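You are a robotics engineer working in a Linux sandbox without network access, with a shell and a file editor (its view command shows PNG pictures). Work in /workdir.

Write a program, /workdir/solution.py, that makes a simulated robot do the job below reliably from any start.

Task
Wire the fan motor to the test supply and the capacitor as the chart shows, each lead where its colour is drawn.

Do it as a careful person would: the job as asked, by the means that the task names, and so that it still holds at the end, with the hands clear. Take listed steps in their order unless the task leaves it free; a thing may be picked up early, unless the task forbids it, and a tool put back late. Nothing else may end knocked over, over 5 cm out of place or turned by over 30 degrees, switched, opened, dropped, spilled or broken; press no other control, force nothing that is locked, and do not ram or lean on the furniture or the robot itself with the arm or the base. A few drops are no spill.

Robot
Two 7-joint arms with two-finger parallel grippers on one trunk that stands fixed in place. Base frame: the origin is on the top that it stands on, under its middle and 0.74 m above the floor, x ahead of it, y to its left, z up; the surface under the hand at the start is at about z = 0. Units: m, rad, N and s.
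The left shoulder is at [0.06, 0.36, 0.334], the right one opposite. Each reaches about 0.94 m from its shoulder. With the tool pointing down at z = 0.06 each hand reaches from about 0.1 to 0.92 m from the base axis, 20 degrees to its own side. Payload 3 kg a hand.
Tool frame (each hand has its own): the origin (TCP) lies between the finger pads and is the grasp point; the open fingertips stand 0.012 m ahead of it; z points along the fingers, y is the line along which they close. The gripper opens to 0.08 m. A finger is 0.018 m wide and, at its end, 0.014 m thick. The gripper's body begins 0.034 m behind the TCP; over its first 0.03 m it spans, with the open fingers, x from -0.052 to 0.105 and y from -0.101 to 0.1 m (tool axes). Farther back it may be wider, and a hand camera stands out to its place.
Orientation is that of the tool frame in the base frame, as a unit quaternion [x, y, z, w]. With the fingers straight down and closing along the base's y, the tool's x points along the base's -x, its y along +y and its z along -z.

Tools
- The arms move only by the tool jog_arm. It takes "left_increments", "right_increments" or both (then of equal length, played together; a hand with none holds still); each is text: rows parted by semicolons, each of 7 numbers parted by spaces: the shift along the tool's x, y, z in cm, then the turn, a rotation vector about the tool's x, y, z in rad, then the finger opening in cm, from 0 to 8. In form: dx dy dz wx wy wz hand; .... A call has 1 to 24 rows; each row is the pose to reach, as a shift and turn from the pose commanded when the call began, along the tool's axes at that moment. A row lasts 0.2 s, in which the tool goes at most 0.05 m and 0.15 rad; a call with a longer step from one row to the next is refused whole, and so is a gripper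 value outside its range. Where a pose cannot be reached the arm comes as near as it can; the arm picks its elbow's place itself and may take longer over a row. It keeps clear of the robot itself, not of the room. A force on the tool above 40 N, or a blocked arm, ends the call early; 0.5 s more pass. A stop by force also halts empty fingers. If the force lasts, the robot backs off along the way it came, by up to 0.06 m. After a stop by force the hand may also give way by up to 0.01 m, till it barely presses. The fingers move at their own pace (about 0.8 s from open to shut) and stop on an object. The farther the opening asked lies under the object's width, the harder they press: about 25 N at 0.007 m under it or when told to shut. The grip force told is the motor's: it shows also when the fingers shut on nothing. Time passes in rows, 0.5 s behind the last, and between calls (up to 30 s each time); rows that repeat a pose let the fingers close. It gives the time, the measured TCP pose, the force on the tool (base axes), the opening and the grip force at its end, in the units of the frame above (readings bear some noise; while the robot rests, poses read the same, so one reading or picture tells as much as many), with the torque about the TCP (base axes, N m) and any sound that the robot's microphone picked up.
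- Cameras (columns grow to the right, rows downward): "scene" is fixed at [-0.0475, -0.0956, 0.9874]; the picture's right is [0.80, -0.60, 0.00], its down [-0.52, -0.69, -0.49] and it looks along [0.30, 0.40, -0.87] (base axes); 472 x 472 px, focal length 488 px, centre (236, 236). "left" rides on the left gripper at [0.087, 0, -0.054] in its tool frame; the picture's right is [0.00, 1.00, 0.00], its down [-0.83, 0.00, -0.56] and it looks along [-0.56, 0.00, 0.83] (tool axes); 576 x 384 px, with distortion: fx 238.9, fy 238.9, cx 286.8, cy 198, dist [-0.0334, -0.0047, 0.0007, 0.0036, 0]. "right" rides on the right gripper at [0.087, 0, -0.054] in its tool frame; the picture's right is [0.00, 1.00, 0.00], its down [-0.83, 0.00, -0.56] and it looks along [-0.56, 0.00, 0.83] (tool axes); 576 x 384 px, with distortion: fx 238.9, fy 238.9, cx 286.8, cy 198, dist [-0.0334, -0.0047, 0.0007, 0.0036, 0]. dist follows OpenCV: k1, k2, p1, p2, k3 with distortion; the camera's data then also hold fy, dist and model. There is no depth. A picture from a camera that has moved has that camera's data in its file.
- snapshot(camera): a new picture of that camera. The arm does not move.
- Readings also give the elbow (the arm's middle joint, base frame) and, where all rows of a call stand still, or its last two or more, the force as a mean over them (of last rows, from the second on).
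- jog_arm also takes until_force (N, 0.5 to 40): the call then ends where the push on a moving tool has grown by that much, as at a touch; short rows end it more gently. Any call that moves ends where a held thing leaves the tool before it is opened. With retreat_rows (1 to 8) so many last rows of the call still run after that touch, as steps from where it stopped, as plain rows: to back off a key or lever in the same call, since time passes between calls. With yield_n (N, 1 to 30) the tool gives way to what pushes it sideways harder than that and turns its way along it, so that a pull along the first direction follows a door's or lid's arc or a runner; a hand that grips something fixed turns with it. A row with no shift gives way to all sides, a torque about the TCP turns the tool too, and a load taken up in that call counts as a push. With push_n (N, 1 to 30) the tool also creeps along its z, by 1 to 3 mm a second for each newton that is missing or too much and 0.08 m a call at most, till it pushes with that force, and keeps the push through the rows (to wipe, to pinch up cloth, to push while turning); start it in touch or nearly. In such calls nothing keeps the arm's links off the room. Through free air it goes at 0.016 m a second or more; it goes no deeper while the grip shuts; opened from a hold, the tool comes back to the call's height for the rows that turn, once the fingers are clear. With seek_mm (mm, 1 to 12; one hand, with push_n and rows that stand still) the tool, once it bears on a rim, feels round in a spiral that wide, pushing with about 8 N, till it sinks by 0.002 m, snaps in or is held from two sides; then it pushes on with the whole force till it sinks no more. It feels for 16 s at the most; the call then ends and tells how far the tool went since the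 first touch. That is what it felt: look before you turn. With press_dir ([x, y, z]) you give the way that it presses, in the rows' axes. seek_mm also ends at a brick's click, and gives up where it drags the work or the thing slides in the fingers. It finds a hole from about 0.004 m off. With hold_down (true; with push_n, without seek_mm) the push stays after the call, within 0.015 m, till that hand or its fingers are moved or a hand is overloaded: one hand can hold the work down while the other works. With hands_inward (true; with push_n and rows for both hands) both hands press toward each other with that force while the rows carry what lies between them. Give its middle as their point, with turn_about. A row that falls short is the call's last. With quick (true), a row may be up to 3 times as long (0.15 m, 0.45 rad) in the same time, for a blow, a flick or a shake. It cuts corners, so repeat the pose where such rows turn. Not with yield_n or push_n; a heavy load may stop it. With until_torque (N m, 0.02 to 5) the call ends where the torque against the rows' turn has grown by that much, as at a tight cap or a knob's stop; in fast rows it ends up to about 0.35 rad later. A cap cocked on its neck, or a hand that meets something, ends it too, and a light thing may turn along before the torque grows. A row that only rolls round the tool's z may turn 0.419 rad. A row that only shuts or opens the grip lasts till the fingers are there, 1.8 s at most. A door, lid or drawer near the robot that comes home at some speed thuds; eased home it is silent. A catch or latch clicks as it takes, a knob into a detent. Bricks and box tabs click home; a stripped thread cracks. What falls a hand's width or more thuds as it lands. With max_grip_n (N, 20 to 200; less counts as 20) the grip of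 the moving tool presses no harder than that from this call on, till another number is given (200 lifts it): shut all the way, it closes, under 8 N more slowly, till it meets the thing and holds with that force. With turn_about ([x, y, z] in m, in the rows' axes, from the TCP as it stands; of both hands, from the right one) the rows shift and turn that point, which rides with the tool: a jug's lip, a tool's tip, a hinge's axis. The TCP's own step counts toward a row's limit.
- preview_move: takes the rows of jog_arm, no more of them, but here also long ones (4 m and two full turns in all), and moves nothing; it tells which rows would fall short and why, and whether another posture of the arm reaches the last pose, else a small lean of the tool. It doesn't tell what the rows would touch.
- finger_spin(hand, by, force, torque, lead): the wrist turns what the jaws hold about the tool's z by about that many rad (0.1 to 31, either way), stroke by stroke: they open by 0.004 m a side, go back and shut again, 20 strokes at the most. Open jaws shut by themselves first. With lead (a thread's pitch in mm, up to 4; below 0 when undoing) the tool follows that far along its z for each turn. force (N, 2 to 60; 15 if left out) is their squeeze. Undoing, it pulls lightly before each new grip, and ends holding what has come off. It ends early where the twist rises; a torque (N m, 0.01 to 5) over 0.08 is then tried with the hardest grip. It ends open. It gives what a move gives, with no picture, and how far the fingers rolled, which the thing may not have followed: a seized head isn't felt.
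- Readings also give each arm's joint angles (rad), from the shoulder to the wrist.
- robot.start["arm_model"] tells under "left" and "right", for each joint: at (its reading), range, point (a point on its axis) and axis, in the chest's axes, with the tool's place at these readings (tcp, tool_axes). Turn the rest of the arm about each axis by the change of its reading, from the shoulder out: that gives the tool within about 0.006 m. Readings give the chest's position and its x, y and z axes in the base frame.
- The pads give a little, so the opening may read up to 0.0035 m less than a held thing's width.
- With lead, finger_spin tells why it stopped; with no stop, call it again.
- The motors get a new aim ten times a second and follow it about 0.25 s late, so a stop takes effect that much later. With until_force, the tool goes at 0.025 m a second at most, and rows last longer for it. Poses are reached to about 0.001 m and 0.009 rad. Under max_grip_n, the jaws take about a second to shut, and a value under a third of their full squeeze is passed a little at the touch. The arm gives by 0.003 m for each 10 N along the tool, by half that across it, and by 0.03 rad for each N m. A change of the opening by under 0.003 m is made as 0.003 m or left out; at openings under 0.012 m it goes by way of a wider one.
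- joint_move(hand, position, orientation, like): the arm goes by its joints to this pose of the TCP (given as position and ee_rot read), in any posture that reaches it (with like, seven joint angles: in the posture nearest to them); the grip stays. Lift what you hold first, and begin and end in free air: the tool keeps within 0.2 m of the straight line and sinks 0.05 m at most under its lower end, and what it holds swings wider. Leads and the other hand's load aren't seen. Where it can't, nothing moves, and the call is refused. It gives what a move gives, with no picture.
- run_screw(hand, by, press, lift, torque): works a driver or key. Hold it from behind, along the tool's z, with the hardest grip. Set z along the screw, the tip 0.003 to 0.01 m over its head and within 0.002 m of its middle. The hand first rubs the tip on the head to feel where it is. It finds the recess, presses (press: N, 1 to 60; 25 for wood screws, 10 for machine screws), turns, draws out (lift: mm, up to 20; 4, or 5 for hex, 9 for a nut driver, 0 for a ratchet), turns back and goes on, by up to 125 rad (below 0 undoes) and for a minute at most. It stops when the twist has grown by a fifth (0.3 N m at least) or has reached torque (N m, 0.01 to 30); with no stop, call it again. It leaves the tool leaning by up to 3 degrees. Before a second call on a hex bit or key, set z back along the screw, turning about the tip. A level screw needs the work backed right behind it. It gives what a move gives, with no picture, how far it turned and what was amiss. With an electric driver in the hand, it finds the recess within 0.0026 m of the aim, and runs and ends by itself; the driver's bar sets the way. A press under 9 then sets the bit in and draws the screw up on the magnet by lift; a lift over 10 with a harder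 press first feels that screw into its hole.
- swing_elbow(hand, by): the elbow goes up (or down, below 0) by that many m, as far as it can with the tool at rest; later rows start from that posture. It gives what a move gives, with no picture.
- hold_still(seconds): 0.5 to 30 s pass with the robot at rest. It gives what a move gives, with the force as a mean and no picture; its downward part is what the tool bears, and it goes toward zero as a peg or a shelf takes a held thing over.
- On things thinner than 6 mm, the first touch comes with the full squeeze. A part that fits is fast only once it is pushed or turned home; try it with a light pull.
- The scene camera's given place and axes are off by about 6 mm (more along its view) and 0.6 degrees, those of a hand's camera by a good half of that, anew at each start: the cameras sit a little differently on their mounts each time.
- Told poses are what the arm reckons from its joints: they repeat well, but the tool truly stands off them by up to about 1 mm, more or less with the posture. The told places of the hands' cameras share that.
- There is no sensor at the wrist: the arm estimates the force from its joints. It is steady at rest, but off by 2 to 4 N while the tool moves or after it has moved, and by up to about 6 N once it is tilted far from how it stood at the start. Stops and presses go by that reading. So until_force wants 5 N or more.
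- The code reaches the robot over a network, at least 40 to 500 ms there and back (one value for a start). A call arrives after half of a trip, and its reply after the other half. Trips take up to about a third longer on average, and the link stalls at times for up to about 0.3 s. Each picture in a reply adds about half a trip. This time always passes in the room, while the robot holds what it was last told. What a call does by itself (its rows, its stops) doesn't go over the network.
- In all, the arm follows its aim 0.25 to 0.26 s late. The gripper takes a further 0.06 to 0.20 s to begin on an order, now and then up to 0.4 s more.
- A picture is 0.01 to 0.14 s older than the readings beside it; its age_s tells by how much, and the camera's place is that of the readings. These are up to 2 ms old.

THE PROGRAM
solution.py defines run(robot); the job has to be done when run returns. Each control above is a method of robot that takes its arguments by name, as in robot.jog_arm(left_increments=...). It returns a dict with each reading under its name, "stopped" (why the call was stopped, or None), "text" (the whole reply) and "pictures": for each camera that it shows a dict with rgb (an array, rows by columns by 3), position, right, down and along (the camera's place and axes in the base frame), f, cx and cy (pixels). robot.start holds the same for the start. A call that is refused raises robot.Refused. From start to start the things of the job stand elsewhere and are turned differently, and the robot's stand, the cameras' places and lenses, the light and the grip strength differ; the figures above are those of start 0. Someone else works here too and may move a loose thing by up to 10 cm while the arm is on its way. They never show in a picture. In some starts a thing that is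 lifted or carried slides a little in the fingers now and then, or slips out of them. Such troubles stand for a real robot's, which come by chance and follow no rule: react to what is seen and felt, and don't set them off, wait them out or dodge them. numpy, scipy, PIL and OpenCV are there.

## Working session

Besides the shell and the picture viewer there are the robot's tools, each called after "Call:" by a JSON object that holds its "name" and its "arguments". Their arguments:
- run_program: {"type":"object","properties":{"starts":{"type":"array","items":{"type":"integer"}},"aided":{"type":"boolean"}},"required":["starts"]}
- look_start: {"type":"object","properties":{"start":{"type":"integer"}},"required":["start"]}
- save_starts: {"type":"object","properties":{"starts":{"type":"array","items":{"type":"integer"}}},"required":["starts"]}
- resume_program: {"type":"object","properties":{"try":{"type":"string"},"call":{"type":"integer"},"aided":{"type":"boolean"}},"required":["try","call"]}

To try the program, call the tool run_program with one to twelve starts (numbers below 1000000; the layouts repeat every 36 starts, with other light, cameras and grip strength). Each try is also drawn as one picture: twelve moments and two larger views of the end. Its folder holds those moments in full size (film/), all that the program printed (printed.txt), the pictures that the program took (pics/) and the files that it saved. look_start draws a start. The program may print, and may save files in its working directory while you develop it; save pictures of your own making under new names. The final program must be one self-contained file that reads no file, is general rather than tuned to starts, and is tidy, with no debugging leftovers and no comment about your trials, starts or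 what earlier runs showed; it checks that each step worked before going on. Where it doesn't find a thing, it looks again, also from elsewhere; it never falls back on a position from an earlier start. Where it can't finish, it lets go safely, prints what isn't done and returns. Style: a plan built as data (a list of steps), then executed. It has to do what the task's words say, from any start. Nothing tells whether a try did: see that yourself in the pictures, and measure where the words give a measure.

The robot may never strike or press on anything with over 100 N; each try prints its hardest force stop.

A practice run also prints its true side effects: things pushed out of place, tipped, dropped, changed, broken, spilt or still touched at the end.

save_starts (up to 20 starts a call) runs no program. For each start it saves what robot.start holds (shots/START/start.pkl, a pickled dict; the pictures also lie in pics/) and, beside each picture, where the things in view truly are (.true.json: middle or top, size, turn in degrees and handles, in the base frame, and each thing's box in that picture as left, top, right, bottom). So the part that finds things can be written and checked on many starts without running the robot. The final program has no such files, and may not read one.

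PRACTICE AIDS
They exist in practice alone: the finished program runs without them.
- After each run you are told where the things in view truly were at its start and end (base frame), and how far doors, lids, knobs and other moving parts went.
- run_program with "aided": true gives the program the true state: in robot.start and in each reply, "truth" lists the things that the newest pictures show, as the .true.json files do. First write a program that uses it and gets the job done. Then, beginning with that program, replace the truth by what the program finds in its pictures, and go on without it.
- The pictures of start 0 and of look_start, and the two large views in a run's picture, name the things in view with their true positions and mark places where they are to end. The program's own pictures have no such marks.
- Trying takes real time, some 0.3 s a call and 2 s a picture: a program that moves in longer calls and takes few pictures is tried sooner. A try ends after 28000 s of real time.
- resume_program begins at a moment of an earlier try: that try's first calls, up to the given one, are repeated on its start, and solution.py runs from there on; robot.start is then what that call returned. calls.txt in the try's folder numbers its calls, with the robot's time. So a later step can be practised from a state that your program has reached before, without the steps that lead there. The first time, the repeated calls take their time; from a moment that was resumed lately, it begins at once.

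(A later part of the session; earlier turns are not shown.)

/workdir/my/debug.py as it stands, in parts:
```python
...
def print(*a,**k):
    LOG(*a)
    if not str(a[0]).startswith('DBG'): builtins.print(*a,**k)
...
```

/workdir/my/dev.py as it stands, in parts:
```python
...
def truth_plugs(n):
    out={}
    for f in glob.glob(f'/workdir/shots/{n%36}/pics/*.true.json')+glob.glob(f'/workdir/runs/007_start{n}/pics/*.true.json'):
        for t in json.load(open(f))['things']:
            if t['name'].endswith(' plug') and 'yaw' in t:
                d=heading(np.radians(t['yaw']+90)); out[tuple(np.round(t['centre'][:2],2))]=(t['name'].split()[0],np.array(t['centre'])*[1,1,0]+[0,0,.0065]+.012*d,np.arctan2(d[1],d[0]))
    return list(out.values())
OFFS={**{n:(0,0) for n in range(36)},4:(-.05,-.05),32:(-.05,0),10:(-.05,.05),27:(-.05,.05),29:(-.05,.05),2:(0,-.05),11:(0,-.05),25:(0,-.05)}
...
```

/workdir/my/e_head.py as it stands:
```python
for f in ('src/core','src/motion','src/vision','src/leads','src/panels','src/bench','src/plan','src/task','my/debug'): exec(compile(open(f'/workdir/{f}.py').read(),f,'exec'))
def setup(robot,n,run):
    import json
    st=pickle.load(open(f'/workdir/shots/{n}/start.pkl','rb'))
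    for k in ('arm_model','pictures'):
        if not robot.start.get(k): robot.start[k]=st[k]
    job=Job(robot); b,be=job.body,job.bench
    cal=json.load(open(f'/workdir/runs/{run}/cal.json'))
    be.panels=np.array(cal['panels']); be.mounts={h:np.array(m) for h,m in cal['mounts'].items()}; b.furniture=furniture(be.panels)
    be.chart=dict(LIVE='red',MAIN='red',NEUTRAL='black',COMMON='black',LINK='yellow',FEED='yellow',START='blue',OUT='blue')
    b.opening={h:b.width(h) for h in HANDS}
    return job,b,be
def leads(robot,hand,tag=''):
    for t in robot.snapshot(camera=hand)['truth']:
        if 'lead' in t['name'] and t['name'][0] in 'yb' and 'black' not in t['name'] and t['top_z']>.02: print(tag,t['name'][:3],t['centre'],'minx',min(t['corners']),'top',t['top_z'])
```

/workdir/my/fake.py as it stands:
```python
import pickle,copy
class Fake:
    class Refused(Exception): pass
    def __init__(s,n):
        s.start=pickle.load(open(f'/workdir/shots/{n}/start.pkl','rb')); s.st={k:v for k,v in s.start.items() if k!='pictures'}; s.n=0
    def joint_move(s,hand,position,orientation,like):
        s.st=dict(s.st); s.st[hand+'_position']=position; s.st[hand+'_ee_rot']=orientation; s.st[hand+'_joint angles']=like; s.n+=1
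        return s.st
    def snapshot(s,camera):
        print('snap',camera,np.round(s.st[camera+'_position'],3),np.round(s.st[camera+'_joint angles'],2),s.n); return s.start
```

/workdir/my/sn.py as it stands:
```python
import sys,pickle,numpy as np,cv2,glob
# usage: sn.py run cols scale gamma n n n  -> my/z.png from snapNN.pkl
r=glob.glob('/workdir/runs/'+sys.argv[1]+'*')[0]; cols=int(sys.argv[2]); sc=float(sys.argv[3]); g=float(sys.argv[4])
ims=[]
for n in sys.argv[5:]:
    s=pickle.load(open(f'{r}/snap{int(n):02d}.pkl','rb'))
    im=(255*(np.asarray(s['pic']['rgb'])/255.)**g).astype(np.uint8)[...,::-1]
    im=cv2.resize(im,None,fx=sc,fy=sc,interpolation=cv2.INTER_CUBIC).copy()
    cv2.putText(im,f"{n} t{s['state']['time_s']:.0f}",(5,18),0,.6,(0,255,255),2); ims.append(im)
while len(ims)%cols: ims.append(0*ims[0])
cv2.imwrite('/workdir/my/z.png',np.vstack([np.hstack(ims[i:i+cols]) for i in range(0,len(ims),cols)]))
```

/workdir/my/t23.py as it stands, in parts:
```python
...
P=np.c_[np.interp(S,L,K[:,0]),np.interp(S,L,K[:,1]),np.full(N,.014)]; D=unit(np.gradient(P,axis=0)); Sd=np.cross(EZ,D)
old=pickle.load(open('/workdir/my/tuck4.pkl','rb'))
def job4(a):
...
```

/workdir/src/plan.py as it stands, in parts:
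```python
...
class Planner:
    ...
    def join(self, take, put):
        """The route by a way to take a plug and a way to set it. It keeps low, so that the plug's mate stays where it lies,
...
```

View /workdir/my/z.png

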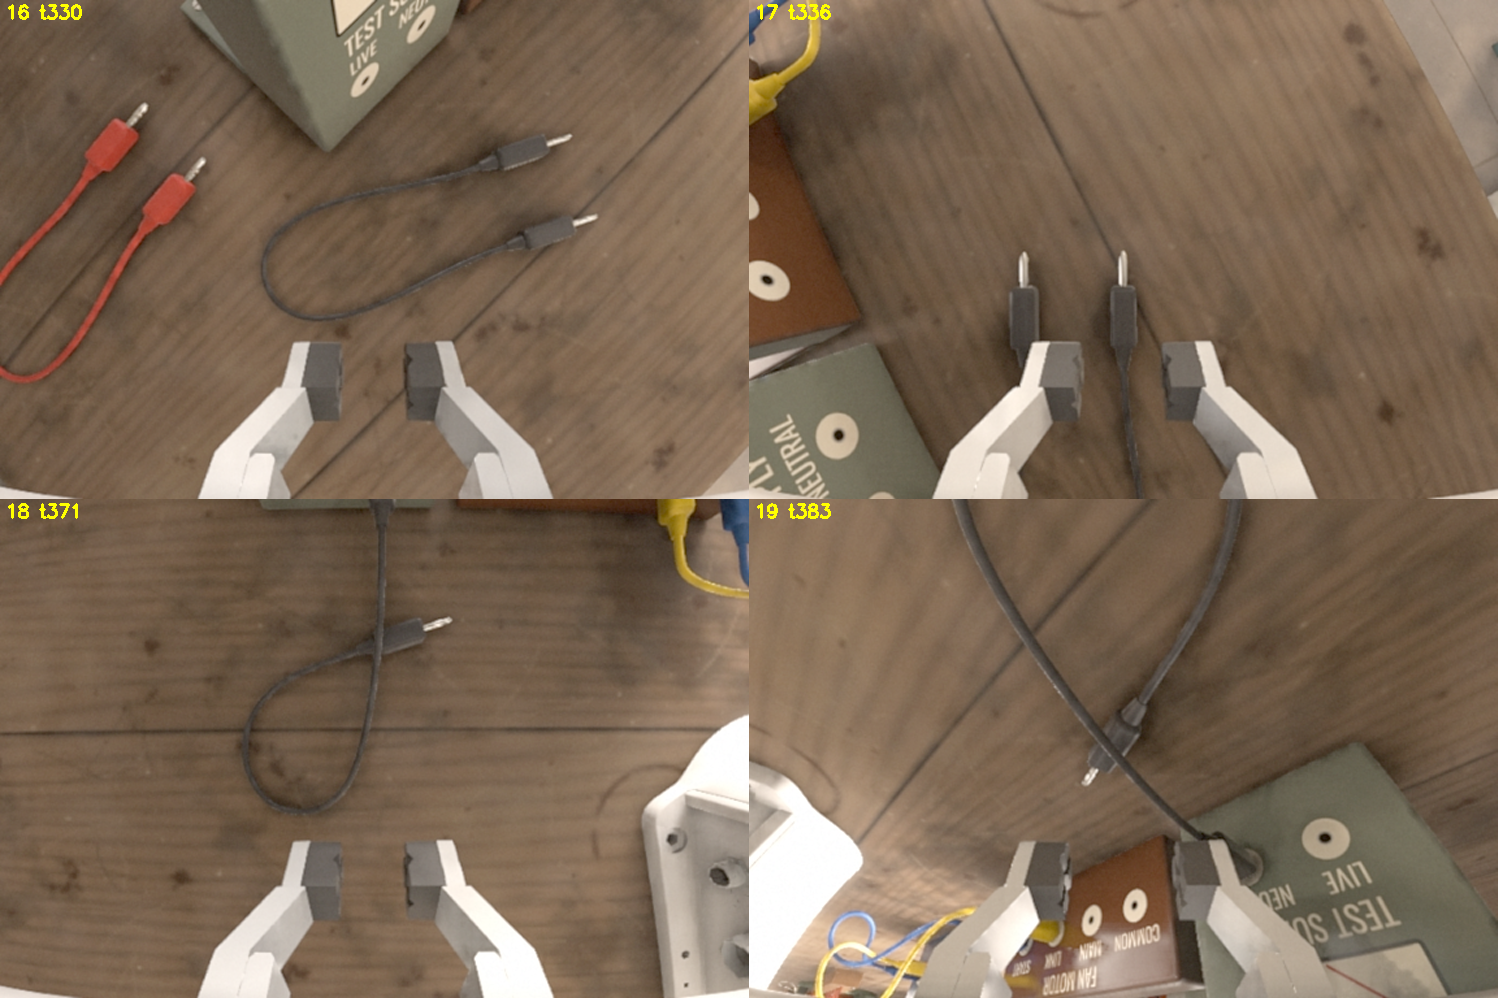

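View /workdir/runs/022_start8/film.png

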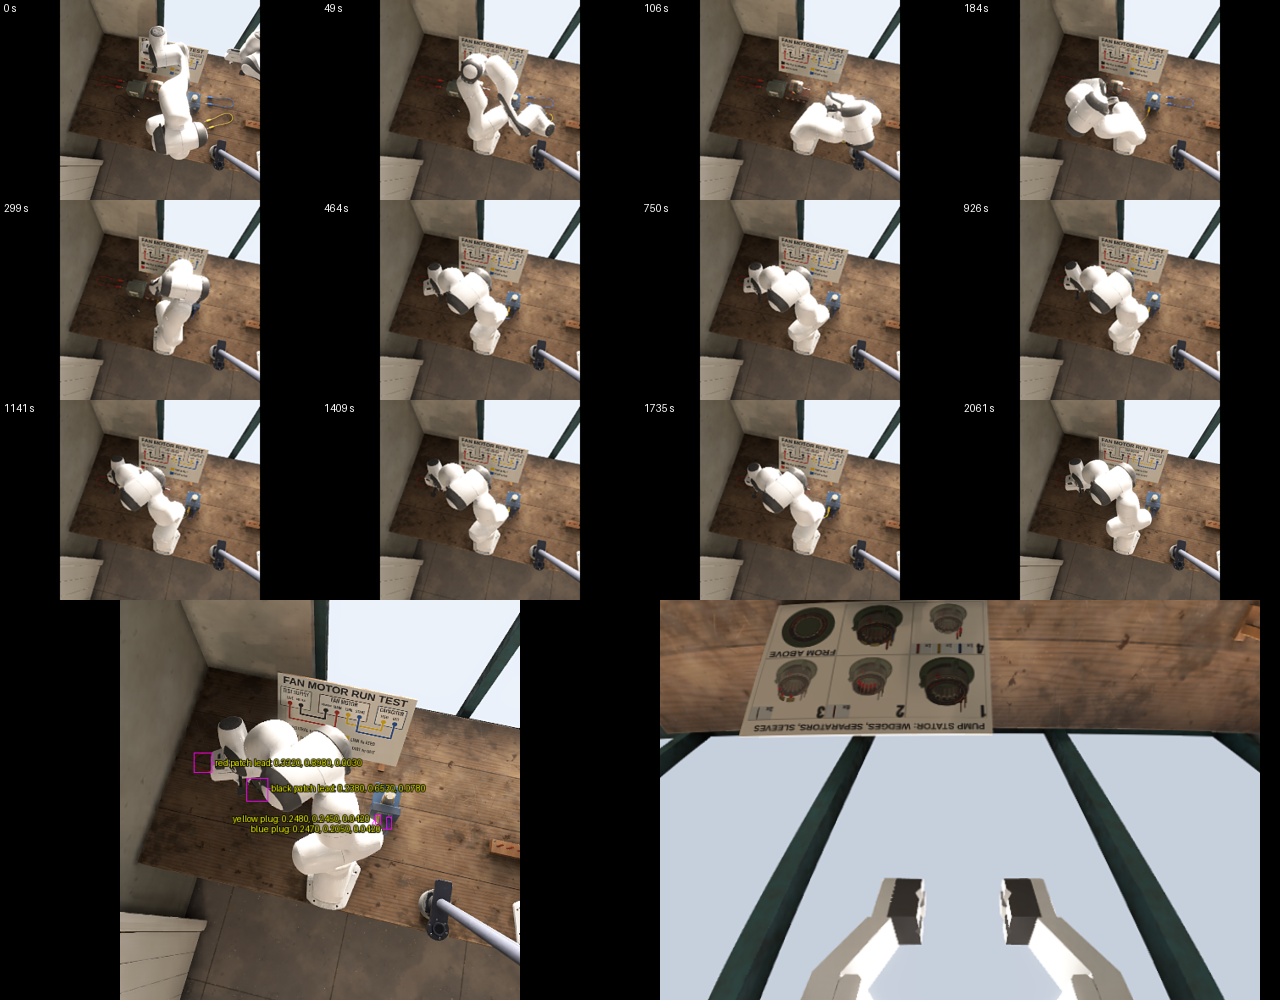

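```bash
cd /workdir && awk '$2>365 && $2<440' runs/022_start8/calls.txt | tr '\n' ';'; cat runs/022_start8/printed.txt | grep -v "was stopped" | tail -20 | cut -c1-400; OMP_NUM_THREADS=1 python3 -c "
exec(open('my/dev.py').read())
for n in range(36):
    T=truth_plugs(n)
    print(n,OFFS[n],' | '.join(c[:3]+' '+' '.join('(%.2f,%.2f,%.0f)'%(f[0],f[1],np.degrees(y)) for cc,f,y in sorted(T,key=lambda t:t[1][0]) if cc==c) for c in COLOURS))
"
```

```text
151 367.2 s jog_arm;152 369.5 s joint_move;153 371.2 s joint_move;154 371.4 s snapshot;155 376.7 s joint_move;156 379.9 s joint_move;157 382.1 s joint_move;158 383.4 s jog_arm;159 383.7 s snapshot;160 386.3 s jog_arm;161 388.1 s jog_arm;162 389.4 s jog_arm;163 389.7 s snapshot;164 394.4 s jog_arm;165 395.8 s joint_move;166 398.6 s jog_arm;167 400.0 s joint_move;168 402.3 s jog_arm;169 402.6 s snapshot;170 407.9 s jog_arm;171 409.0 s jog_arm;172 411.2 s jog_arm;173 415.1 s joint_move;174 417.2 s joint_move;175 421.3 s joint_move;176 423.6 s joint_move;177 425.9 s joint_move;178 427.6 s joint_move;179 430.1 s joint_move;180 433.1 s joint_move;181 435.4 s joint_move;182 436.8 s joint_move;183 438.1 s joint_move;184 439.2 s joint_move;no loose red plug was found
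no loose red plug was found
no loose red plug was found
no loose red plug was found
no loose red plug was found
no loose red plug was found
no loose red plug was found
no loose red plug was found
no loose red plug was found
no loose red plug was found
no plug is in MAIN
Traceback (most recent call last):
  File "src/task", line 154, in run
  File "src/motion", line 255, in park
  File "src/motion", line 234, in travel
  File "src/motion", line 219, in swing
0 (0, 0) red (0.26,0.75,-83) (0.31,0.75,-83) | bla  | yel (0.12,0.11,67) (0.17,0.09,67) | blu (0.17,0.22,127) (0.21,0.25,127)
1 (0, 0) red (0.19,0.68,-51) (0.22,0.73,-49) | bla (0.02,0.73,-113) (0.12,0.70,-97) | yel (0.08,0.23,124) (0.12,0.26,124) | blu (0.29,0.08,121) (0.34,0.11,121)
2 (0, -0.05) red (0.40,0.70,-70) | bla (0.13,0.61,-59) (0.17,0.63,-59) | yel (0.15,0.06,87) | blu (0.19,0.10,81) (0.25,0.09,81)
3 (0, 0) red (0.38,0.78,-124) (0.42,0.75,-124) | bla (0.06,0.67,-66) (0.11,0.69,-66) | yel  | blu (0.28,0.12,102) (0.34,0.13,102)
4 (-0.05, -0.05) red (0.30,0.67,-84) (0.35,0.68,-84) | bla  | yel (0.16,0.17,83) | blu (0.31,0.08,56) (0.36,0.05,56)
5 (0, 0) red (0.39,0.74,-81) (0.44,0.75,-81) | bla (0.10,0.72,-81) (0.16,0.73,-81) | yel  | blu (0.31,0.11,58) (0.35,0.08,58)
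6 (0, 0) red (0.36,0.77,-113) (0.40,0.75,-113) | bla (0.11,0.68,-109) (0.16,0.66,-109) | yel (0.17,0.14,118) (0.22,0.17,118) | blu (0.37,0.09,66) (0.42,0.07,66)
7 (0, 0) red  | bla  | yel (0.13,0.10,83) (0.19,0.10,83) | blu (0.30,0.13,71) (0.35,0.12,71)
8 (0, 0) red (0.31,0.77,-88) (0.36,0.78,-88) | bla (0.12,0.63,-116) (0.17,0.60,-116) | yel (0.15,0.08,122) (0.20,0.11,122) | blu (0.33,0.12,97) (0.38,0.12,97)
9 (0, 0) red (0.33,0.76,-91) (0.38,0.76,-91) | bla  | yel  | blu 
10 (-0.05, 0.05) red (0.35,0.75,-79) | bla  | yel (0.10,0.24,74) (0.15,0.22,74) | blu (0.20,0.13,95) (0.25,0.14,95)
11 (0, -0.05) red (0.40,0.66,-76) (0.45,0.67,-76) | bla  | yel (0.05,0.13,105) (0.10,0.14,106) | blu (0.29,0.06,78) (0.35,0.05,78)
12 (0, 0) red (0.32,0.75,-120) (0.36,0.73,-121) | bla  | yel (0.17,0.22,59) (0.22,0.19,59) | blu (0.37,0.10,102) (0.42,0.11,102)
13 (0, 0) red (0.40,0.66,-110) (0.45,0.64,-111) | bla (0.12,0.67,-64) (0.16,0.69,-64) | yel  | blu (0.30,0.09,98) (0.35,0.10,98)
14 (0, 0) red (0.33,0.77,-70) (0.38,0.79,-70) | bla (0.14,0.77,-117) (0.19,0.74,-117) | yel  | blu (0.32,0.08,76) (0.37,0.07,76)
15 (0, 0) red  | bla (0.13,0.73,-89) | yel (0.18,0.09,57) (0.22,0.06,57) | blu (0.34,0.12,120) (0.38,0.15,120)
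16 (0, 0) red (0.20,0.70,-61) (0.24,0.73,-61) | bla (0.10,0.65,-74) (0.15,0.66,-74) | yel (0.06,0.20,116) (0.11,0.23,116) | blu (0.15,0.15,117) (0.20,0.17,117)
17 (0, 0) red (0.30,0.74,-84) (0.35,0.75,-84) | bla (0.17,0.75,-106) (0.22,0.73,-106) | yel (0.05,0.19,123) (0.10,0.22,123) | blu (0.43,0.17,122)
18 (0, 0) red (0.33,0.76,-74) (0.38,0.77,-74) | bla (0.13,0.74,-66) (0.18,0.76,-66) | yel (0.17,0.13,72) (0.22,0.12,72) | blu (0.34,0.10,104) (0.39,0.11,104)
19 (0, 0) red (0.29,0.77,-92) (0.34,0.76,-92) | bla (0.17,0.78,-90) (0.23,0.78,-90) | yel (0.17,0.26,56) (0.21,0.24,56) | blu (0.37,0.11,86) (0.42,0.11,86)
20 (0, 0) red (0.34,0.79,-125) (0.38,0.76,-125) | bla (0.16,0.68,-69) (0.21,0.70,-69) | yel (0.16,0.25,112) | blu 
21 (0, 0) red (0.22,0.73,-94) (0.27,0.73,-94) | bla (0.11,0.73,-75) (0.16,0.75,-75) | yel  | blu (0.37,0.11,87) (0.42,0.10,87)
22 (0, 0) red (0.23,0.72,-92) | bla  | yel  | blu (0.41,0.13,86) (0.46,0.13,86)
23 (0, 0) red (0.31,0.80,-124) (0.35,0.77,-124) | bla  | yel (0.15,0.11,58) (0.20,0.08,58) | blu (0.26,0.15,82) (0.31,0.15,82)
24 (0, 0) red (0.37,0.80,-103) (0.43,0.79,-103) | bla  | yel (0.15,0.12,92) (0.22,0.11,86) | blu (0.27,0.15,53) (0.31,0.11,52)
25 (0, -0.05) red (0.31,0.70,-94) (0.36,0.69,-94) | bla (0.16,0.57,-94) (0.21,0.57,-94) | yel  | blu 
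26 (0, 0) red (0.32,0.80,-100) (0.37,0.79,-100) | bla (0.21,0.68,-56) | yel (0.14,0.22,115) (0.19,0.25,115) | blu (0.37,0.16,81) (0.42,0.15,82)
27 (-0.05, 0.05) red (0.13,0.77,-114) (0.17,0.75,-114) | bla (-0.00,0.69,-69) (0.05,0.71,-69) | yel (0.06,0.24,54) (0.11,0.21,54) | blu (0.30,0.18,80) (0.36,0.17,80)
28 (0, 0) red (0.26,0.74,-114) (0.31,0.72,-114) | bla (0.14,0.62,-52) (0.18,0.65,-52) | yel (0.13,0.13,113) (0.17,0.15,113) | blu (0.36,0.09,109) (0.41,0.11,109)
29 (-0.05, 0.05) red (0.19,0.81,-84) (0.24,0.81,-84) | bla (0.07,0.75,-84) (0.12,0.75,-84) | yel (-0.01,0.25,84) (0.04,0.24,84) | blu (0.26,0.18,94)
30 (0, 0) red (0.28,0.76,-56) (0.32,0.79,-56) | bla (0.19,0.65,-68) | yel (0.17,0.08,117) (0.22,0.10,118) | blu (0.31,0.12,92) (0.36,0.12,94)
31 (0, 0) red (0.40,0.71,-83) (0.45,0.71,-83) | bla  | yel (0.14,0.16,123) (0.19,0.19,123) | blu (0.34,0.16,51) (0.39,0.13,54)
32 (-0.05, 0) red (0.28,0.74,-74) (0.33,0.75,-74) | bla (0.06,0.71,-81) (0.11,0.72,-81) | yel (0.10,0.22,115) (0.15,0.24,115) | blu (0.24,0.12,50)
33 (0, 0) red (0.17,0.66,-107) (0.22,0.64,-107) | bla (0.17,0.77,-114) (0.23,0.75,-114) | yel  | blu (0.17,0.19,71) (0.22,0.17,71)
34 (0, 0) red (0.26,0.72,-83) (0.31,0.73,-83) | bla (0.17,0.63,-74) (0.22,0.64,-74) | yel  | blu (0.33,0.13,97) (0.38,0.14,97)
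35 (0, 0) red (0.32,0.78,-69) (0.36,0.80,-69) | bla (0.19,0.79,-81) (0.24,0.80,-81) | yel (0.18,0.21,88) (0.23,0.21,88) | blu (0.27,0.09,97) (0.33,0.09,97)
```

```bash
cd /workdir && sed -i 's/tuck4.pkl/tuck295.pkl/' solution.py && cat my/r9.py | head -70; cat my/t23.py | head -50
```

```text
import sys,itertools,pickle; sys.path.insert(0,'/workdir/my'); from rod import *
from multiprocessing import Pool
K=dict(L=.339,EI=1.45e-4,tw=1.5,end=10,yld=.5,N=20)
def scene(skip,oy=0):
    b=lambda x0,x1,y0,y1,z0,z1:f'<geom type="box" pos="{(x0+x1)/2} {(y0+y1)/2+oy} {(z0+z1)/2}" size="{(x1-x0)/2} {(y1-y0)/2} {(z1-z0)/2}"/>'
    s=''
    for y0,y1 in((.175,.273),(.405,.58)): s+=b(.2605,.288,y0,y1,0,.036)+b(.2605,.288,y0,y1,.048,.086)
    s+=b(.2605,.288,.255,.273,0,.086)+b(.2605,.288,.405,.42,0,.086)
    for y in skip: s+=b(.232,.26,y-.0065,y+.0065,.0355,.0485)+f'<geom type="capsule" size=".003" fromto=".22 {y+oy} .042 .232 {y+oy} .042"/>'
    return s
def hand(op):
    s='<geom type="box" pos="0 0 -.06" size=".018 .098 .024"/><geom type="box" pos=".06 0 -.066" size=".045 .012 .012"/><geom type="box" pos="-.041 0 -.058" size=".011 .018 .016"/>'
    for g in(-1,1): s+=f'<geom type="box" pos="0 {g*(op/2+.007)} .002" size=".009 .007 .01"/><geom type="box" pos="0 {g*(op/2+.014)} -.02" size=".01 .008 .016" euler="{g*.3} 0 0"/>'
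    return s
def lay(y0,y1,kind,r0,r1,k=K,op=.08,oy=0):
    side={'nat':1,'hel':-1,'720':1}[kind]
    r=Rod((.15,y0-.05+oy,0),side,extra=scene([.245] if y0<.22 else [],oy),hand=hand(op),**k); y0+=oy; y1+=oy
    if kind=='720':
        r.move(1,(r.pose(1)[0]-[0,.06,0],(0,0,0)),((.15,y0-.11,.007),(0,0,0))) if 0 else None
    r.move(0,((.2,y0,.042),(0,0,0)),((.26,y0,.042),(0,0,r0)))
    p=r.pose(1)[0]; z=.085; P=[((p[0],p[1],z),(0,0,0))]
    P+=[((.225,y0+.08,z),(0,0,0)),((.235,y1,.075),(0,0,r1)),((.235,y1,.042),(0,0,r1)),((.26,y1,.042),(0,0,r1))]
    r.move(1,*P); r.step(1); return r
def sweep(r,poses,v=.06):
    cur=poses[0]; r.put(2,*cur)
    for p,a in poses[1:]:
        rv=R.from_matrix(cur[1].T@a).as_rotvec(); n=int(max(np.linalg.norm(p-cur[0])/v,np.linalg.norm(rv)/.8)/.02)+1
        for t in np.arange(1,n+1)/n: r.put(2,cur[0]+(p-cur[0])*t,cur[1]@R.from_rotvec(rv*t).as_matrix()); r.step(.02)
        cur=(p,a)
def one(a):
    y0,y1,kind,r0,r1,name=a; ps=pickle.load(open(f'/workdir/my/{name}.pkl','rb'))
    r=lay(y0,y1,kind,r0,r1); P0=r.pts(); up=np.array([0,0,.1])
    sweep(r,[(ps[0][0]+up,ps[0][1])]+ps); P1=r.pts(); p,A=ps[-1]; p=p-[.012,0,0]
    sweep(r,[ps[-1],(p,A),(p-.08*A[:,2],A)]); r.step(1)
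    return a,r.minr(),[P0,P1,r.pts()]
if __name__=='__main__':
    jobs=[(y0,y1,kind,r0,r1,name) for name in sys.argv[1:] for kind in('hel','nat') for y0,y1,r1 in((.245,.47,-20),(.205,.43,0)) for r0 in(-25,0,25)]
    with Pool(2) as p: out=p.map(one,jobs)
    plot([(f'{a} r{m:.3f}',P) for a,m,P in out],cols=6)
exec(open("/workdir/my/t21.py").read().split("\nif __name__")[0])
be.set_clutter()
K=np.array([(.185,.175),(.185,.245),(.2,.285),(.225,.315),(.31,.355)]); L=np.r_[0,np.cumsum(norm(np.diff(K,axis=0)))]; S=np.linspace(0,L[-1],N)
P=np.c_[np.interp(S,L,K[:,0]),np.interp(S,L,K[:,1]),np.full(N,.014)]; D=unit(np.gradient(P,axis=0)); Sd=np.cross(EZ,D)
old=pickle.load(open('/workdir/my/tuck4.pkl','rb'))
def job4(a):
    global Y0,Y1
    o,Y1,op=a; Y0=Y1-.03; hand,_,side=o[1]
    with b.alone(hand):
        c,path=opt(hand,o[5],op,side); c,path=opt(hand,path,op,side); own,room=b.clearance(hand,path,op,-.015*FINGER[BALL_LINK>1])
    return (round(float(c),1),(hand,op,side),round(own.min()*1000),round(room.min()*1000),round(float(b.arms[hand].slack(path).min()),2),path)
if __name__=='__main__':
    from multiprocessing import Pool
    for y in (.265,.28,.295):
        with Pool(2) as p: out=sorted(p.map(job4,[(o,y,op) for o in old[:12] if o[1][2]==1 for op in(.08,.05)]),key=lambda o:o[0])
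        for o in out[:4]:
            tip,A=tipof(o[1][0],o[5],*o[1][1:3]); print(o[:5],ypr(A)[[0,8,14,20,26]].round().astype(int).tolist())
        o=out[0]; show(o); pickle.dump(out,open(f'/workdir/my/tuck{int(y*1000)}.pkl','wb')); pickle.dump([b.arms[o[1][0]].pose(q) for q in o[5]],open(f'/workdir/my/p{int(y*1000)}.pkl','wb'))
```

Call:
{"name": "resume_program", "arguments": {"try": "022_start5", "call": 296, "aided": true}}

```text
start 5: the program ran to its end; ended at 664 s after 14 calls; force stops 0; side effects: rt yellow lead is still touched; picture: runs/033_start5/film.png
truly, at the start (base frame, m): black patch lead middle [0.111, 0.849, 0.003]; black plug middle [0.102, 0.735, 0.007], turned -171.0 degrees; black plug middle [0.154, 0.744, 0.007], turned -171.0 degrees; red patch lead middle [0.399, 0.865, 0.003]; red plug middle [0.39, 0.751, 0.007], turned -171.0 degrees; red plug middle [0.442, 0.759, 0.007], turned -171.0 degrees; blue patch lead middle [0.264, -0.008, 0.003]; blue plug middle [0.3, 0.1, 0.007], turned -32.0 degrees; blue plug middle [0.344, 0.073, 0.007], turned -32.0 degrees
truly, at the end (base frame, m): black patch lead middle [0.141, 0.593, 0.02]; black plug middle [0.248, 0.55, 0.042], turned -90.0 degrees; black plug middle [0.248, 0.625, 0.042], turned -90.0 degrees; red patch lead middle [0.16, 0.587, 0.027]; red plug middle [0.248, 0.665, 0.042], turned -90.0 degrees; red plug middle [0.248, 0.51, 0.042], turned -90.0 degrees; yellow patch lead middle [0.195, 0.351, 0.034]; yellow plug middle [0.248, 0.47, 0.042], turned -90.0 degrees; blue patch lead middle [0.181, 0.315, 0.032]; blue plug middle [0.248, 0.43, 0.042], turned -90.0 degrees
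at yel [0.195, 0.351, 0.034] minx [0.201, 0.467, 0.04] top 0.056
at blu [0.181, 0.315, 0.032] minx [0.201, 0.208, 0.04] top 0.047
```

```bash
cd /workdir && cat runs/033_start5/log.txt | cut -c1-200; ls runs/033_start5; python3 my/sn.py 033_start5 3 0.9 0.7 $(ls runs/033_start5 | grep snap | sed 's/snap//;s/.pkl//' | tail -6)
```

```text
DBG 8 [0.6, 0.5, -0.9] [0.07, 0.09, 0.05] [ 0.2 -0.3  0.5] 0.008 0.005 
DBG 10 [0.4, -0.6, -1.1] [-0.14, 0.04, 0.03] [ 0.4  0.4 -0.1] 0.003 0.006 
DBG 12 [0.1, -0.4, -0.5] [-0.15, -0.09, 0.1] [-0.1 -0.1 -0.4] 0.008 0.004 
DBG 14 [0.8, 0.5, 0.5] [-0.11, 0.24, 0.2] [-1.2 -5.5  4.7] 0.009 0.004 stopped in row 2 (right hand): the force on the tool changed
at yel [0.195, 0.351, 0.034] minx [0.201, 0.467, 0.04] top 0.056
at blu [0.181, 0.315, 0.032] minx [0.201, 0.208, 0.04] top 0.047
calls.txt
film
film.png
log.txt
pics
printed.txt
snap01.pkl
snap02.pkl
snap03.pkl
snap04.pkl
solution.py
```

View /workdir/my/z.png

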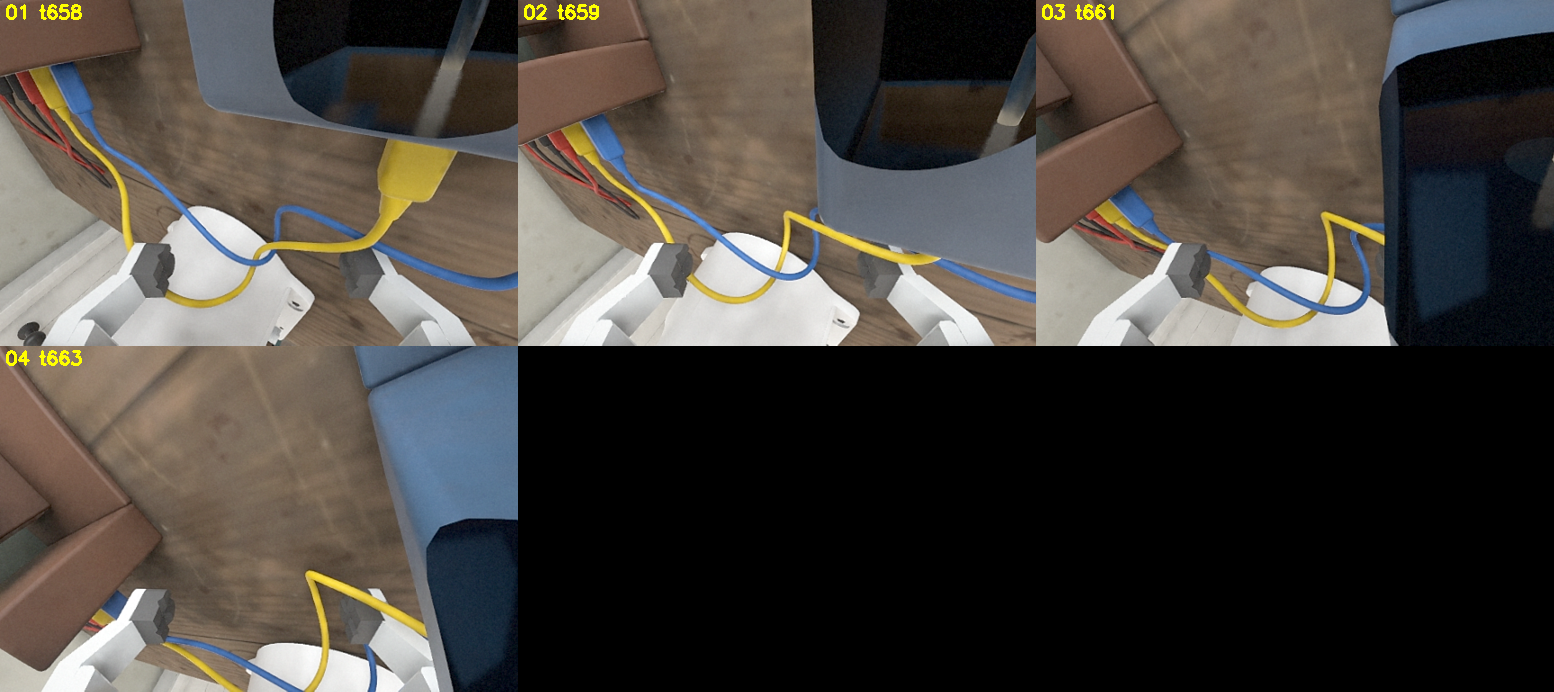

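```bash
cd /workdir && cat my/rod.py; for f in my/r[1-8].py; do echo "== $f"; cut -c1-260 $f | tail -12; done
```

```text
# my own offline model of one lead (not used by the solution)
import mujoco, numpy as np
from scipy.spatial.transform import Rotation as R
def rest(N,L):
    D=(L-.1075)/2
    a=np.linspace(0,1,50); leg=np.c_[-D*a,-.008*(3*a*a-2*a**3)]; t=np.linspace(0,np.pi,50)
    P=np.vstack([leg,np.c_[-D-.034*np.sin(t),.026-.034*np.cos(t)],(leg*[1,-1]+[0,.052])[::-1]])
    s=np.r_[0,np.cumsum(np.linalg.norm(np.diff(P,axis=0),axis=1))]; u=np.linspace(0,s[-1],N+1)
    return np.c_[np.interp(u,s,P[:,0]),np.interp(u,s,P[:,1])]
class Rod:
    """plug A at spot; mate on side (+1: to the left of A's pin). plug frame origin = body front."""
    def __init__(s,spot,side,L=.34,EI=1.5e-4,tw=2.,N=16,w=.022,mp=.008,yld=9.,off=(0,0),extra='',end=1,fl=0,hand='<geom type="capsule" size=".008" fromto="0 0 0 0 0 .06"/>'):
        P=rest(N,L)*[1,side]; d=np.diff(P,axis=0); l=np.linalg.norm(d,axis=1); ang=np.unwrap(np.arctan2(d[:,1],d[:,0])); s.N=N; s.yld=yld; k=EI/l.mean()
        plug=f'<geom type="box" size=".014 .0065 .0065" pos="-.014 0 0" mass="{mp}"/><geom type="capsule" size=".002" fromto="0 0 0 .016 0 0" mass=".001"/><geom type="capsule" size=".003" fromto="-.028 0 0 -.036 0 0" mass=".0002"/>'
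        def J(f=1): return ''.join(f'<joint axis="{a}" frictionloss="{fl*k}" stiffness="{kk*f}" damping="{kk*.05}" armature="2e-6"/>' for a,kk in(('0 0 1',k),('0 1 0',k),('1 0 0',k*tw)))
        x='';prev=0;pos=-.041
        for i in range(N):
            x+=f'<body name="c{i}" pos="{pos} 0 0" euler="0 0 {ang[i]-prev}">{J(end if i==0 else 1)}<geom type="capsule" size=".002" fromto="0 0 0 {l[i]} 0 0" mass="{w*l[i]}"/>'; prev=ang[i]; pos=l[i]
        x+=f'<body name="B" pos="{pos} 0 0" euler="0 0 {-prev}">{J(end)}<body name="B2" pos=".041 0 0">{plug}</body></body>'+'</body>'*N
        ox,oy=off
        box=lambda x0,x1,y0,y1,h:f'<geom type="box" pos="{(x0+x1)/2+ox} {(y0+y1)/2+oy} {h/2}" size="{(x1-x0)/2} {(y1-y0)/2} {h/2}" contype="2" conaffinity="0"/>'
        xml=f'''<mujoco><compiler angle="radian"/><option timestep=".002" integrator="implicitfast"/><default><geom friction=".6" conaffinity="1" solref=".005 1"/></default><worldbody>
<geom type="plane" size="2 2 1"/><geom type="cylinder" size=".1 .1" pos=".06 .36 .1"/>{extra}
<body name="mA" mocap="true"/><body name="mB" mocap="true"/><body name="mF" mocap="true" pos="1 1 1">{hand}</body>
<body name="A" pos="{spot[0]} {spot[1]} .0066" euler="0 0 {spot[2]}"><freejoint/>{plug}{x}</body></worldbody>
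<equality><weld body1="mA" body2="A" relpose="0 0 0 1 0 0 0" active="false" solref=".006 1"/><weld body1="mB" body2="B2" relpose="0 0 0 1 0 0 0" active="false" solref=".006 1"/></equality></mujoco>'''
        s.m=mujoco.MjModel.from_xml_string(xml); s.d=mujoco.MjData(s.m); mujoco.mj_forward(s.m,s.d); s.ids=[s.m.body(f'c{i}').id for i in range(N)]+[s.m.body('B').id]
        s.body=[s.m.body('A').id,s.m.body('B2').id]; s.step(.3)
    def step(s,t):
        for _ in range(int(t/.02)):
            mujoco.mj_step(s.m,s.d,10)
            if s.yld<9:
                e=(s.d.qpos[7:]-s.m.qpos_spring[7:]).reshape(-1,3); n=np.linalg.norm(e[:,:2],axis=1,keepdims=True)+1e-9
                s.m.qpos_spring[7:]+=(np.c_[e[:,:2]*np.maximum(n-s.yld,0)/n,0*n]).ravel()
    def pose(s,i): return s.d.xpos[s.body[i]].copy(),s.d.xmat[s.body[i]].reshape(3,3).copy()
    def put(s,i,p,a): s.d.mocap_pos[i]=p; s.d.mocap_quat[i]=R.from_matrix(a).as_quat()[[3,0,1,2]]
    def move(s,i,*poses,v=.12):
        cur=s.pose(i); s.put(i,*cur); s.d.eq_active[i]=1
        for p,a in poses:
            p=np.array(p,float); a=a if np.ndim(a)==2 else R.from_euler('ZYX',a,degrees=True).as_matrix()
            rv=R.from_matrix(cur[1].T@a).as_rotvec(); n=int(max(np.linalg.norm(p-cur[0])/v,np.linalg.norm(rv)/1.2)/.02)+1
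            for t in np.arange(1,n+1)/n: s.put(i,cur[0]+(p-cur[0])*t,cur[1]@R.from_rotvec(rv*t).as_matrix()); s.step(.02)
            cur=(p,a)
    def pts(s): return s.d.xpos[s.ids].copy()
    def minr(s):
        P=s.pts(); P=np.vstack([P,(P[1:]+P[:-1])/2]); return np.hypot(P[:,0]-.06,P[:,1]-.36).min()
def plot(curves,f='/workdir/my/z.png',cols=4,y0=.1,y1=.55):
    import cv2; ims=[]; k=700
    for name,Ps in curves:
        W=int((y1-y0)*k); im=np.full((310,W,3),255,np.uint8)
        T=lambda P:np.c_[(y1-P[:,1])*k,(.33-P[:,0])*k]; S=lambda P:np.c_[(y1-P[:,1])*k,305-P[:,2]*k]
        cv2.circle(im,(int((y1-.36)*k),int(.27*k)),int(.1*k),(200,200,200),1); im[205:]=245
        for j,P in enumerate(Ps):
            for F in (T,S): cv2.polylines(im,[F(np.array(P)).astype(np.int32)],False,[(0,0,0),(0,0,255),(255,0,0),(0,160,0)][j%4],1,cv2.LINE_AA)
        cv2.putText(im,name,(3,12),0,.4,(0,0,0),1); im[:,-1]=im[-1]=0; ims.append(im)
    while len(ims)%cols: ims.append(ims[0]*0+255)
    cv2.imwrite(f,np.vstack([np.hstack(ims[i:i+cols]) for i in range(0,len(ims),cols)]))
== my/r1.py
import sys,time; sys.path.insert(0,'/workdir/my'); from rod import *
Y=[(.219,.245,.042),(.189,.26,.04),(.18,.272,.038),(.172,.284,.038),(.156,.298,.038),(.143,.3,.05),(.151,.308,.07),(.166,.32,.08),(.183,.344,.078),(.187,.38,.063),(.186,.416,.048),(.193,.452,.042),(.201,.466,.04),(.219,.47,.042)]
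out=[]
for EI in (2e-5,6e-5,2e-4):
  for tw in (.7,2,5):
    t=time.time(); r=Rod((.15,.2,0),-1,EI,tw)
    r.move(0,((.2,.245,.042),(0,0,0)),((.26,.245,.042),(0,0,5)))
    r.move(1,((.24,.17,.09),(0,0,0)),((.24,.3,.09),(0,0,0)),((.24,.47,.08),(0,0,0)),((.26,.47,.042),(0,0,-35))); r.step(1)
    print(EI,tw,r.minr().round(3),r.pts().mean(0).round(3),round(time.time()-t,1)); out.append((f'{EI} {tw}',[r.pts(),Y]))
plot(out,cols=3)
== my/r2.py
        r.move(0,((.2,y0,.042),(0,0,0)),((.26,y0,.042),(0,0,r0)))
        r.move(1,((.24,.15,.09),(0,0,0)),((.24,.3,.09),(0,0,0)),((.26,y1,.08),(0,0,r1)),((.235,y1,.042),(0,0,r1)),((.26,y1,.042),(0,0,r1))); r.step(1); out.append(r.pts())
    r=Rod((.15,.62,0),-1,**k); r.move(0,((.2,.625,.042),(0,0,0)),((.26,.625,.042),(0,0,0))); r.move(1,((.2,.55,.06),(0,0,0)),((.26,.55,.042),(0,0,0))); r.step(1); out.append(r.pts())
    return out
res=[]
for EI,tw,end,yld,sg in itertools.product((1e-4,3e-4,1e-3),(.7,1.5,3),(1,8),(9,.35,.15),(1,-1)):
    y,b,k=sims((0,35*sg),(0,15*sg),EI=EI,tw=tw,end=end,yld=yld)
    e=dist(Y,y)+dist(B,b)+np.linalg.norm(k.mean(0)-[.141,.593,.02])*.5
    res.append((e,f'{EI} {tw} e{end} y{yld} s{sg}',[y,Y,b,B],k.mean(0).round(3)))
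res.sort(key=lambda r:r[0])
for r in res[:9]: print(round(r[0],4),r[1],r[3])
plot([r[1:3] for r in res[:8]])
== my/r3.py
import sys,time,itertools; sys.path.insert(0,'/workdir/my'); from rod import *
np.set_printoptions(linewidth=200)
def sim(side,y0,y1,r0,r1,**k):
    r=Rod((.15,.17,0),side,**k)
    r.move(0,((.2,y0,.042),(0,0,0)),((.26,y0,.042),(0,0,r0)))
    r.move(1,((.24,.15,.09),(0,0,0)),((.24,.3,.09),(0,0,0)),((.26,y1,.08),(0,0,r1)),((.235,y1,.042),(0,0,r1)),((.26,y1,.042),(0,0,r1))); r.step(1); return r
rolls=(-170,-130,-90,-45,0,45,90,130,170)
for side in (-1,1):
  for y0,y1 in((.245,.47),):
    print('side',side,y0,'rows r0, cols r1',rolls)
    for r0 in rolls: print(r0,[int(sim(side,y0,y1,r0,r1,EI=2e-4,tw=2,end=8,yld=.5).minr()*1000) for r1 in rolls])
== my/r4.py
import sys,time,itertools; sys.path.insert(0,'/workdir/my'); from rod import *
out=[]
for r0,r1,yld in ((0,0,.5),(0,0,9),(30,30,.5),(0,-40,.5)):
    y0,y1=.245,.47
    r=Rod((.15,.17,0),1,EI=2e-4,tw=2,end=8,yld=yld)
    r.move(0,((.2,y0,.042),(0,0,0)),((.26,y0,.042),(0,0,r0))); Ps=[]
    for p in(((.24,.15,.09),(0,0,0)),((.24,.3,.09),(0,0,0)),((.26,y1,.08),(0,0,r1))):
        r.move(1,p); out.append((f'{r0} {r1} {yld} {p[0]}',[r.pts()]))
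    r.move(1,((.235,y1,.042),(0,0,r1)),((.26,y1,.042),(0,0,r1))); r.step(1); out.append((f'end {r.minr():.3f}',[r.pts()]))
plot(out)
== my/r5.py
def finger(r,*ps):
    r.d.mocap_pos[2]=ps[0]
    for a,b in zip(ps,ps[1:]):
        for t in np.linspace(0,1,60): r.d.mocap_pos[2]=np.array(a)*(1-t)+np.array(b)*t; r.step(.02)
if __name__=='__main__':
  out=[]
  for side,yld,fl in itertools.product((1,-1),(9,.6,.35),(0,)):
    r=seat(side,.245,.47,EI=2e-4,tw=2,end=8,yld=yld,fl=fl); Ps=[r.pts()]
    r.m.geom_size[2,1]=.08
    finger(r,(.13,.26,.03),(.19,.31,.03),(.27,.35,.03)); Ps.append(r.pts())
    finger(r,(.27,.35,.03),(.25,.35,.03),(.25,.35,.3)); r.step(1); Ps.append(r.pts()); out.append((f'{side} {yld} {fl} {r.minr():.3f}',Ps))
  plot(out,cols=3)
== my/r6.py
            return im
        sheet([dr(VA[i],[Ps[i]]) for i in (0,7,8)]+[dr(v,H.values()) for v in VB],3); print(a,b,Ps[0].mean(0),Ps[-1].mean(0),[np.hypot(*(h[:,:2]-[.06,.36]).T).min() for h in H.values()])
    return a+np.mean(b)/2
if __name__=='__main__':
    rng=np.random.default_rng(0)
    for N in (16,20):
        mk=lambda x:dict(L=x[0]*.01+.34,EI=2e-4*np.exp(x[1]*.6),tw=1.5*np.exp(x[2]*.5),end=5*np.exp(x[3]),yld=.4*np.exp(x[4]*.4),N=N)
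        m,sd=np.zeros(5),np.ones(5)
        for it in range(6):
            X=m+sd*rng.normal(size=(20,5)); f=np.array([total(mk(x)) for x in X]); E=X[np.argsort(f)[:5]]; m,sd=E.mean(0),.3*sd+.7*E.std(0)+.05
        print(N,total(mk(m)),mk(m),sd,flush=True)
    total(mk(m),True)
== my/r7.py
    p=r.pose(1)[0]; P=[((p[0],p[1],z),(0,0,0))]
    c=np.array([.2,y0-.07 if side<0 else y0+.03,z])
    for a in np.linspace(0,spin,9)[1:]*(spin!=0):
        P.append((c+.014*np.array([np.cos(np.radians(a)),np.sin(np.radians(a)),0])*(axis=='z'),(a,0,0) if axis=='z' else (0,0,a)))
    P+=[((.235,y0+.08,z),(0,0,0)),((.235,y1+over,.075),(0,0,r1)),((.235,y1,.042),(0,0,r1)),((.26,y1,.042),(0,0,r1))]
    r.move(1,*P); r.step(1.5); return r
def one(a):
    r=lay(*a); return a,r.minr(),r.pts()
if __name__=='__main__':
    jobs=[(y0,y1,side,spin,0,0,over) for side in(-1,1) for spin in(0,-360,360) for y0,y1 in((.245,.47),(.205,.43)) for over in(0,.095)]
    with Pool(2) as p: out=p.map(one,jobs)
    plot([(f'{a[0]} s{a[2]} sp{a[3]} o{a[6]} r{m:.3f}',[P]) for a,m,P in out],cols=6)
== my/r8.py
        for t in np.arange(1,n+1)/n: r.d.mocap_pos[2]=a+(p-a)*t; r.step(.02)
def tuck(a):
    y0,y1,side,deep,yld=a
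    r=lay(y0,y1,side,0,0,0,k=dict(K,yld=yld)); P0=r.pts()
    r.m.geom_size[r.m.body('mF').geomadr[0],1]=.06; r.m.geom_pos[r.m.body('mF').geomadr[0],2]=.06
    r.d.mocap_pos[2]=(.16,y0+.035,.2); finger(r,(.16,y0+.035,.012),(.2,.32,.012),(deep,.335,.012)); P1=r.pts()
    finger(r,(deep-.02,.335,.012),(deep-.02,.335,.16)); r.step(1.5)
    return a,r.minr(),[P0,P1,r.pts()]
if __name__=='__main__':
    jobs=[(y0,y1,side,deep,yld) for yld in(.5,.9) for side in(-1,1) for y0,y1 in((.245,.47),(.205,.43)) for deep in(.27,.29,.305)]
    with Pool(2) as p: out=p.map(tuck,jobs)
    plot([(f'{a} r{m:.3f}',P) for a,m,P in out],cols=6)
```

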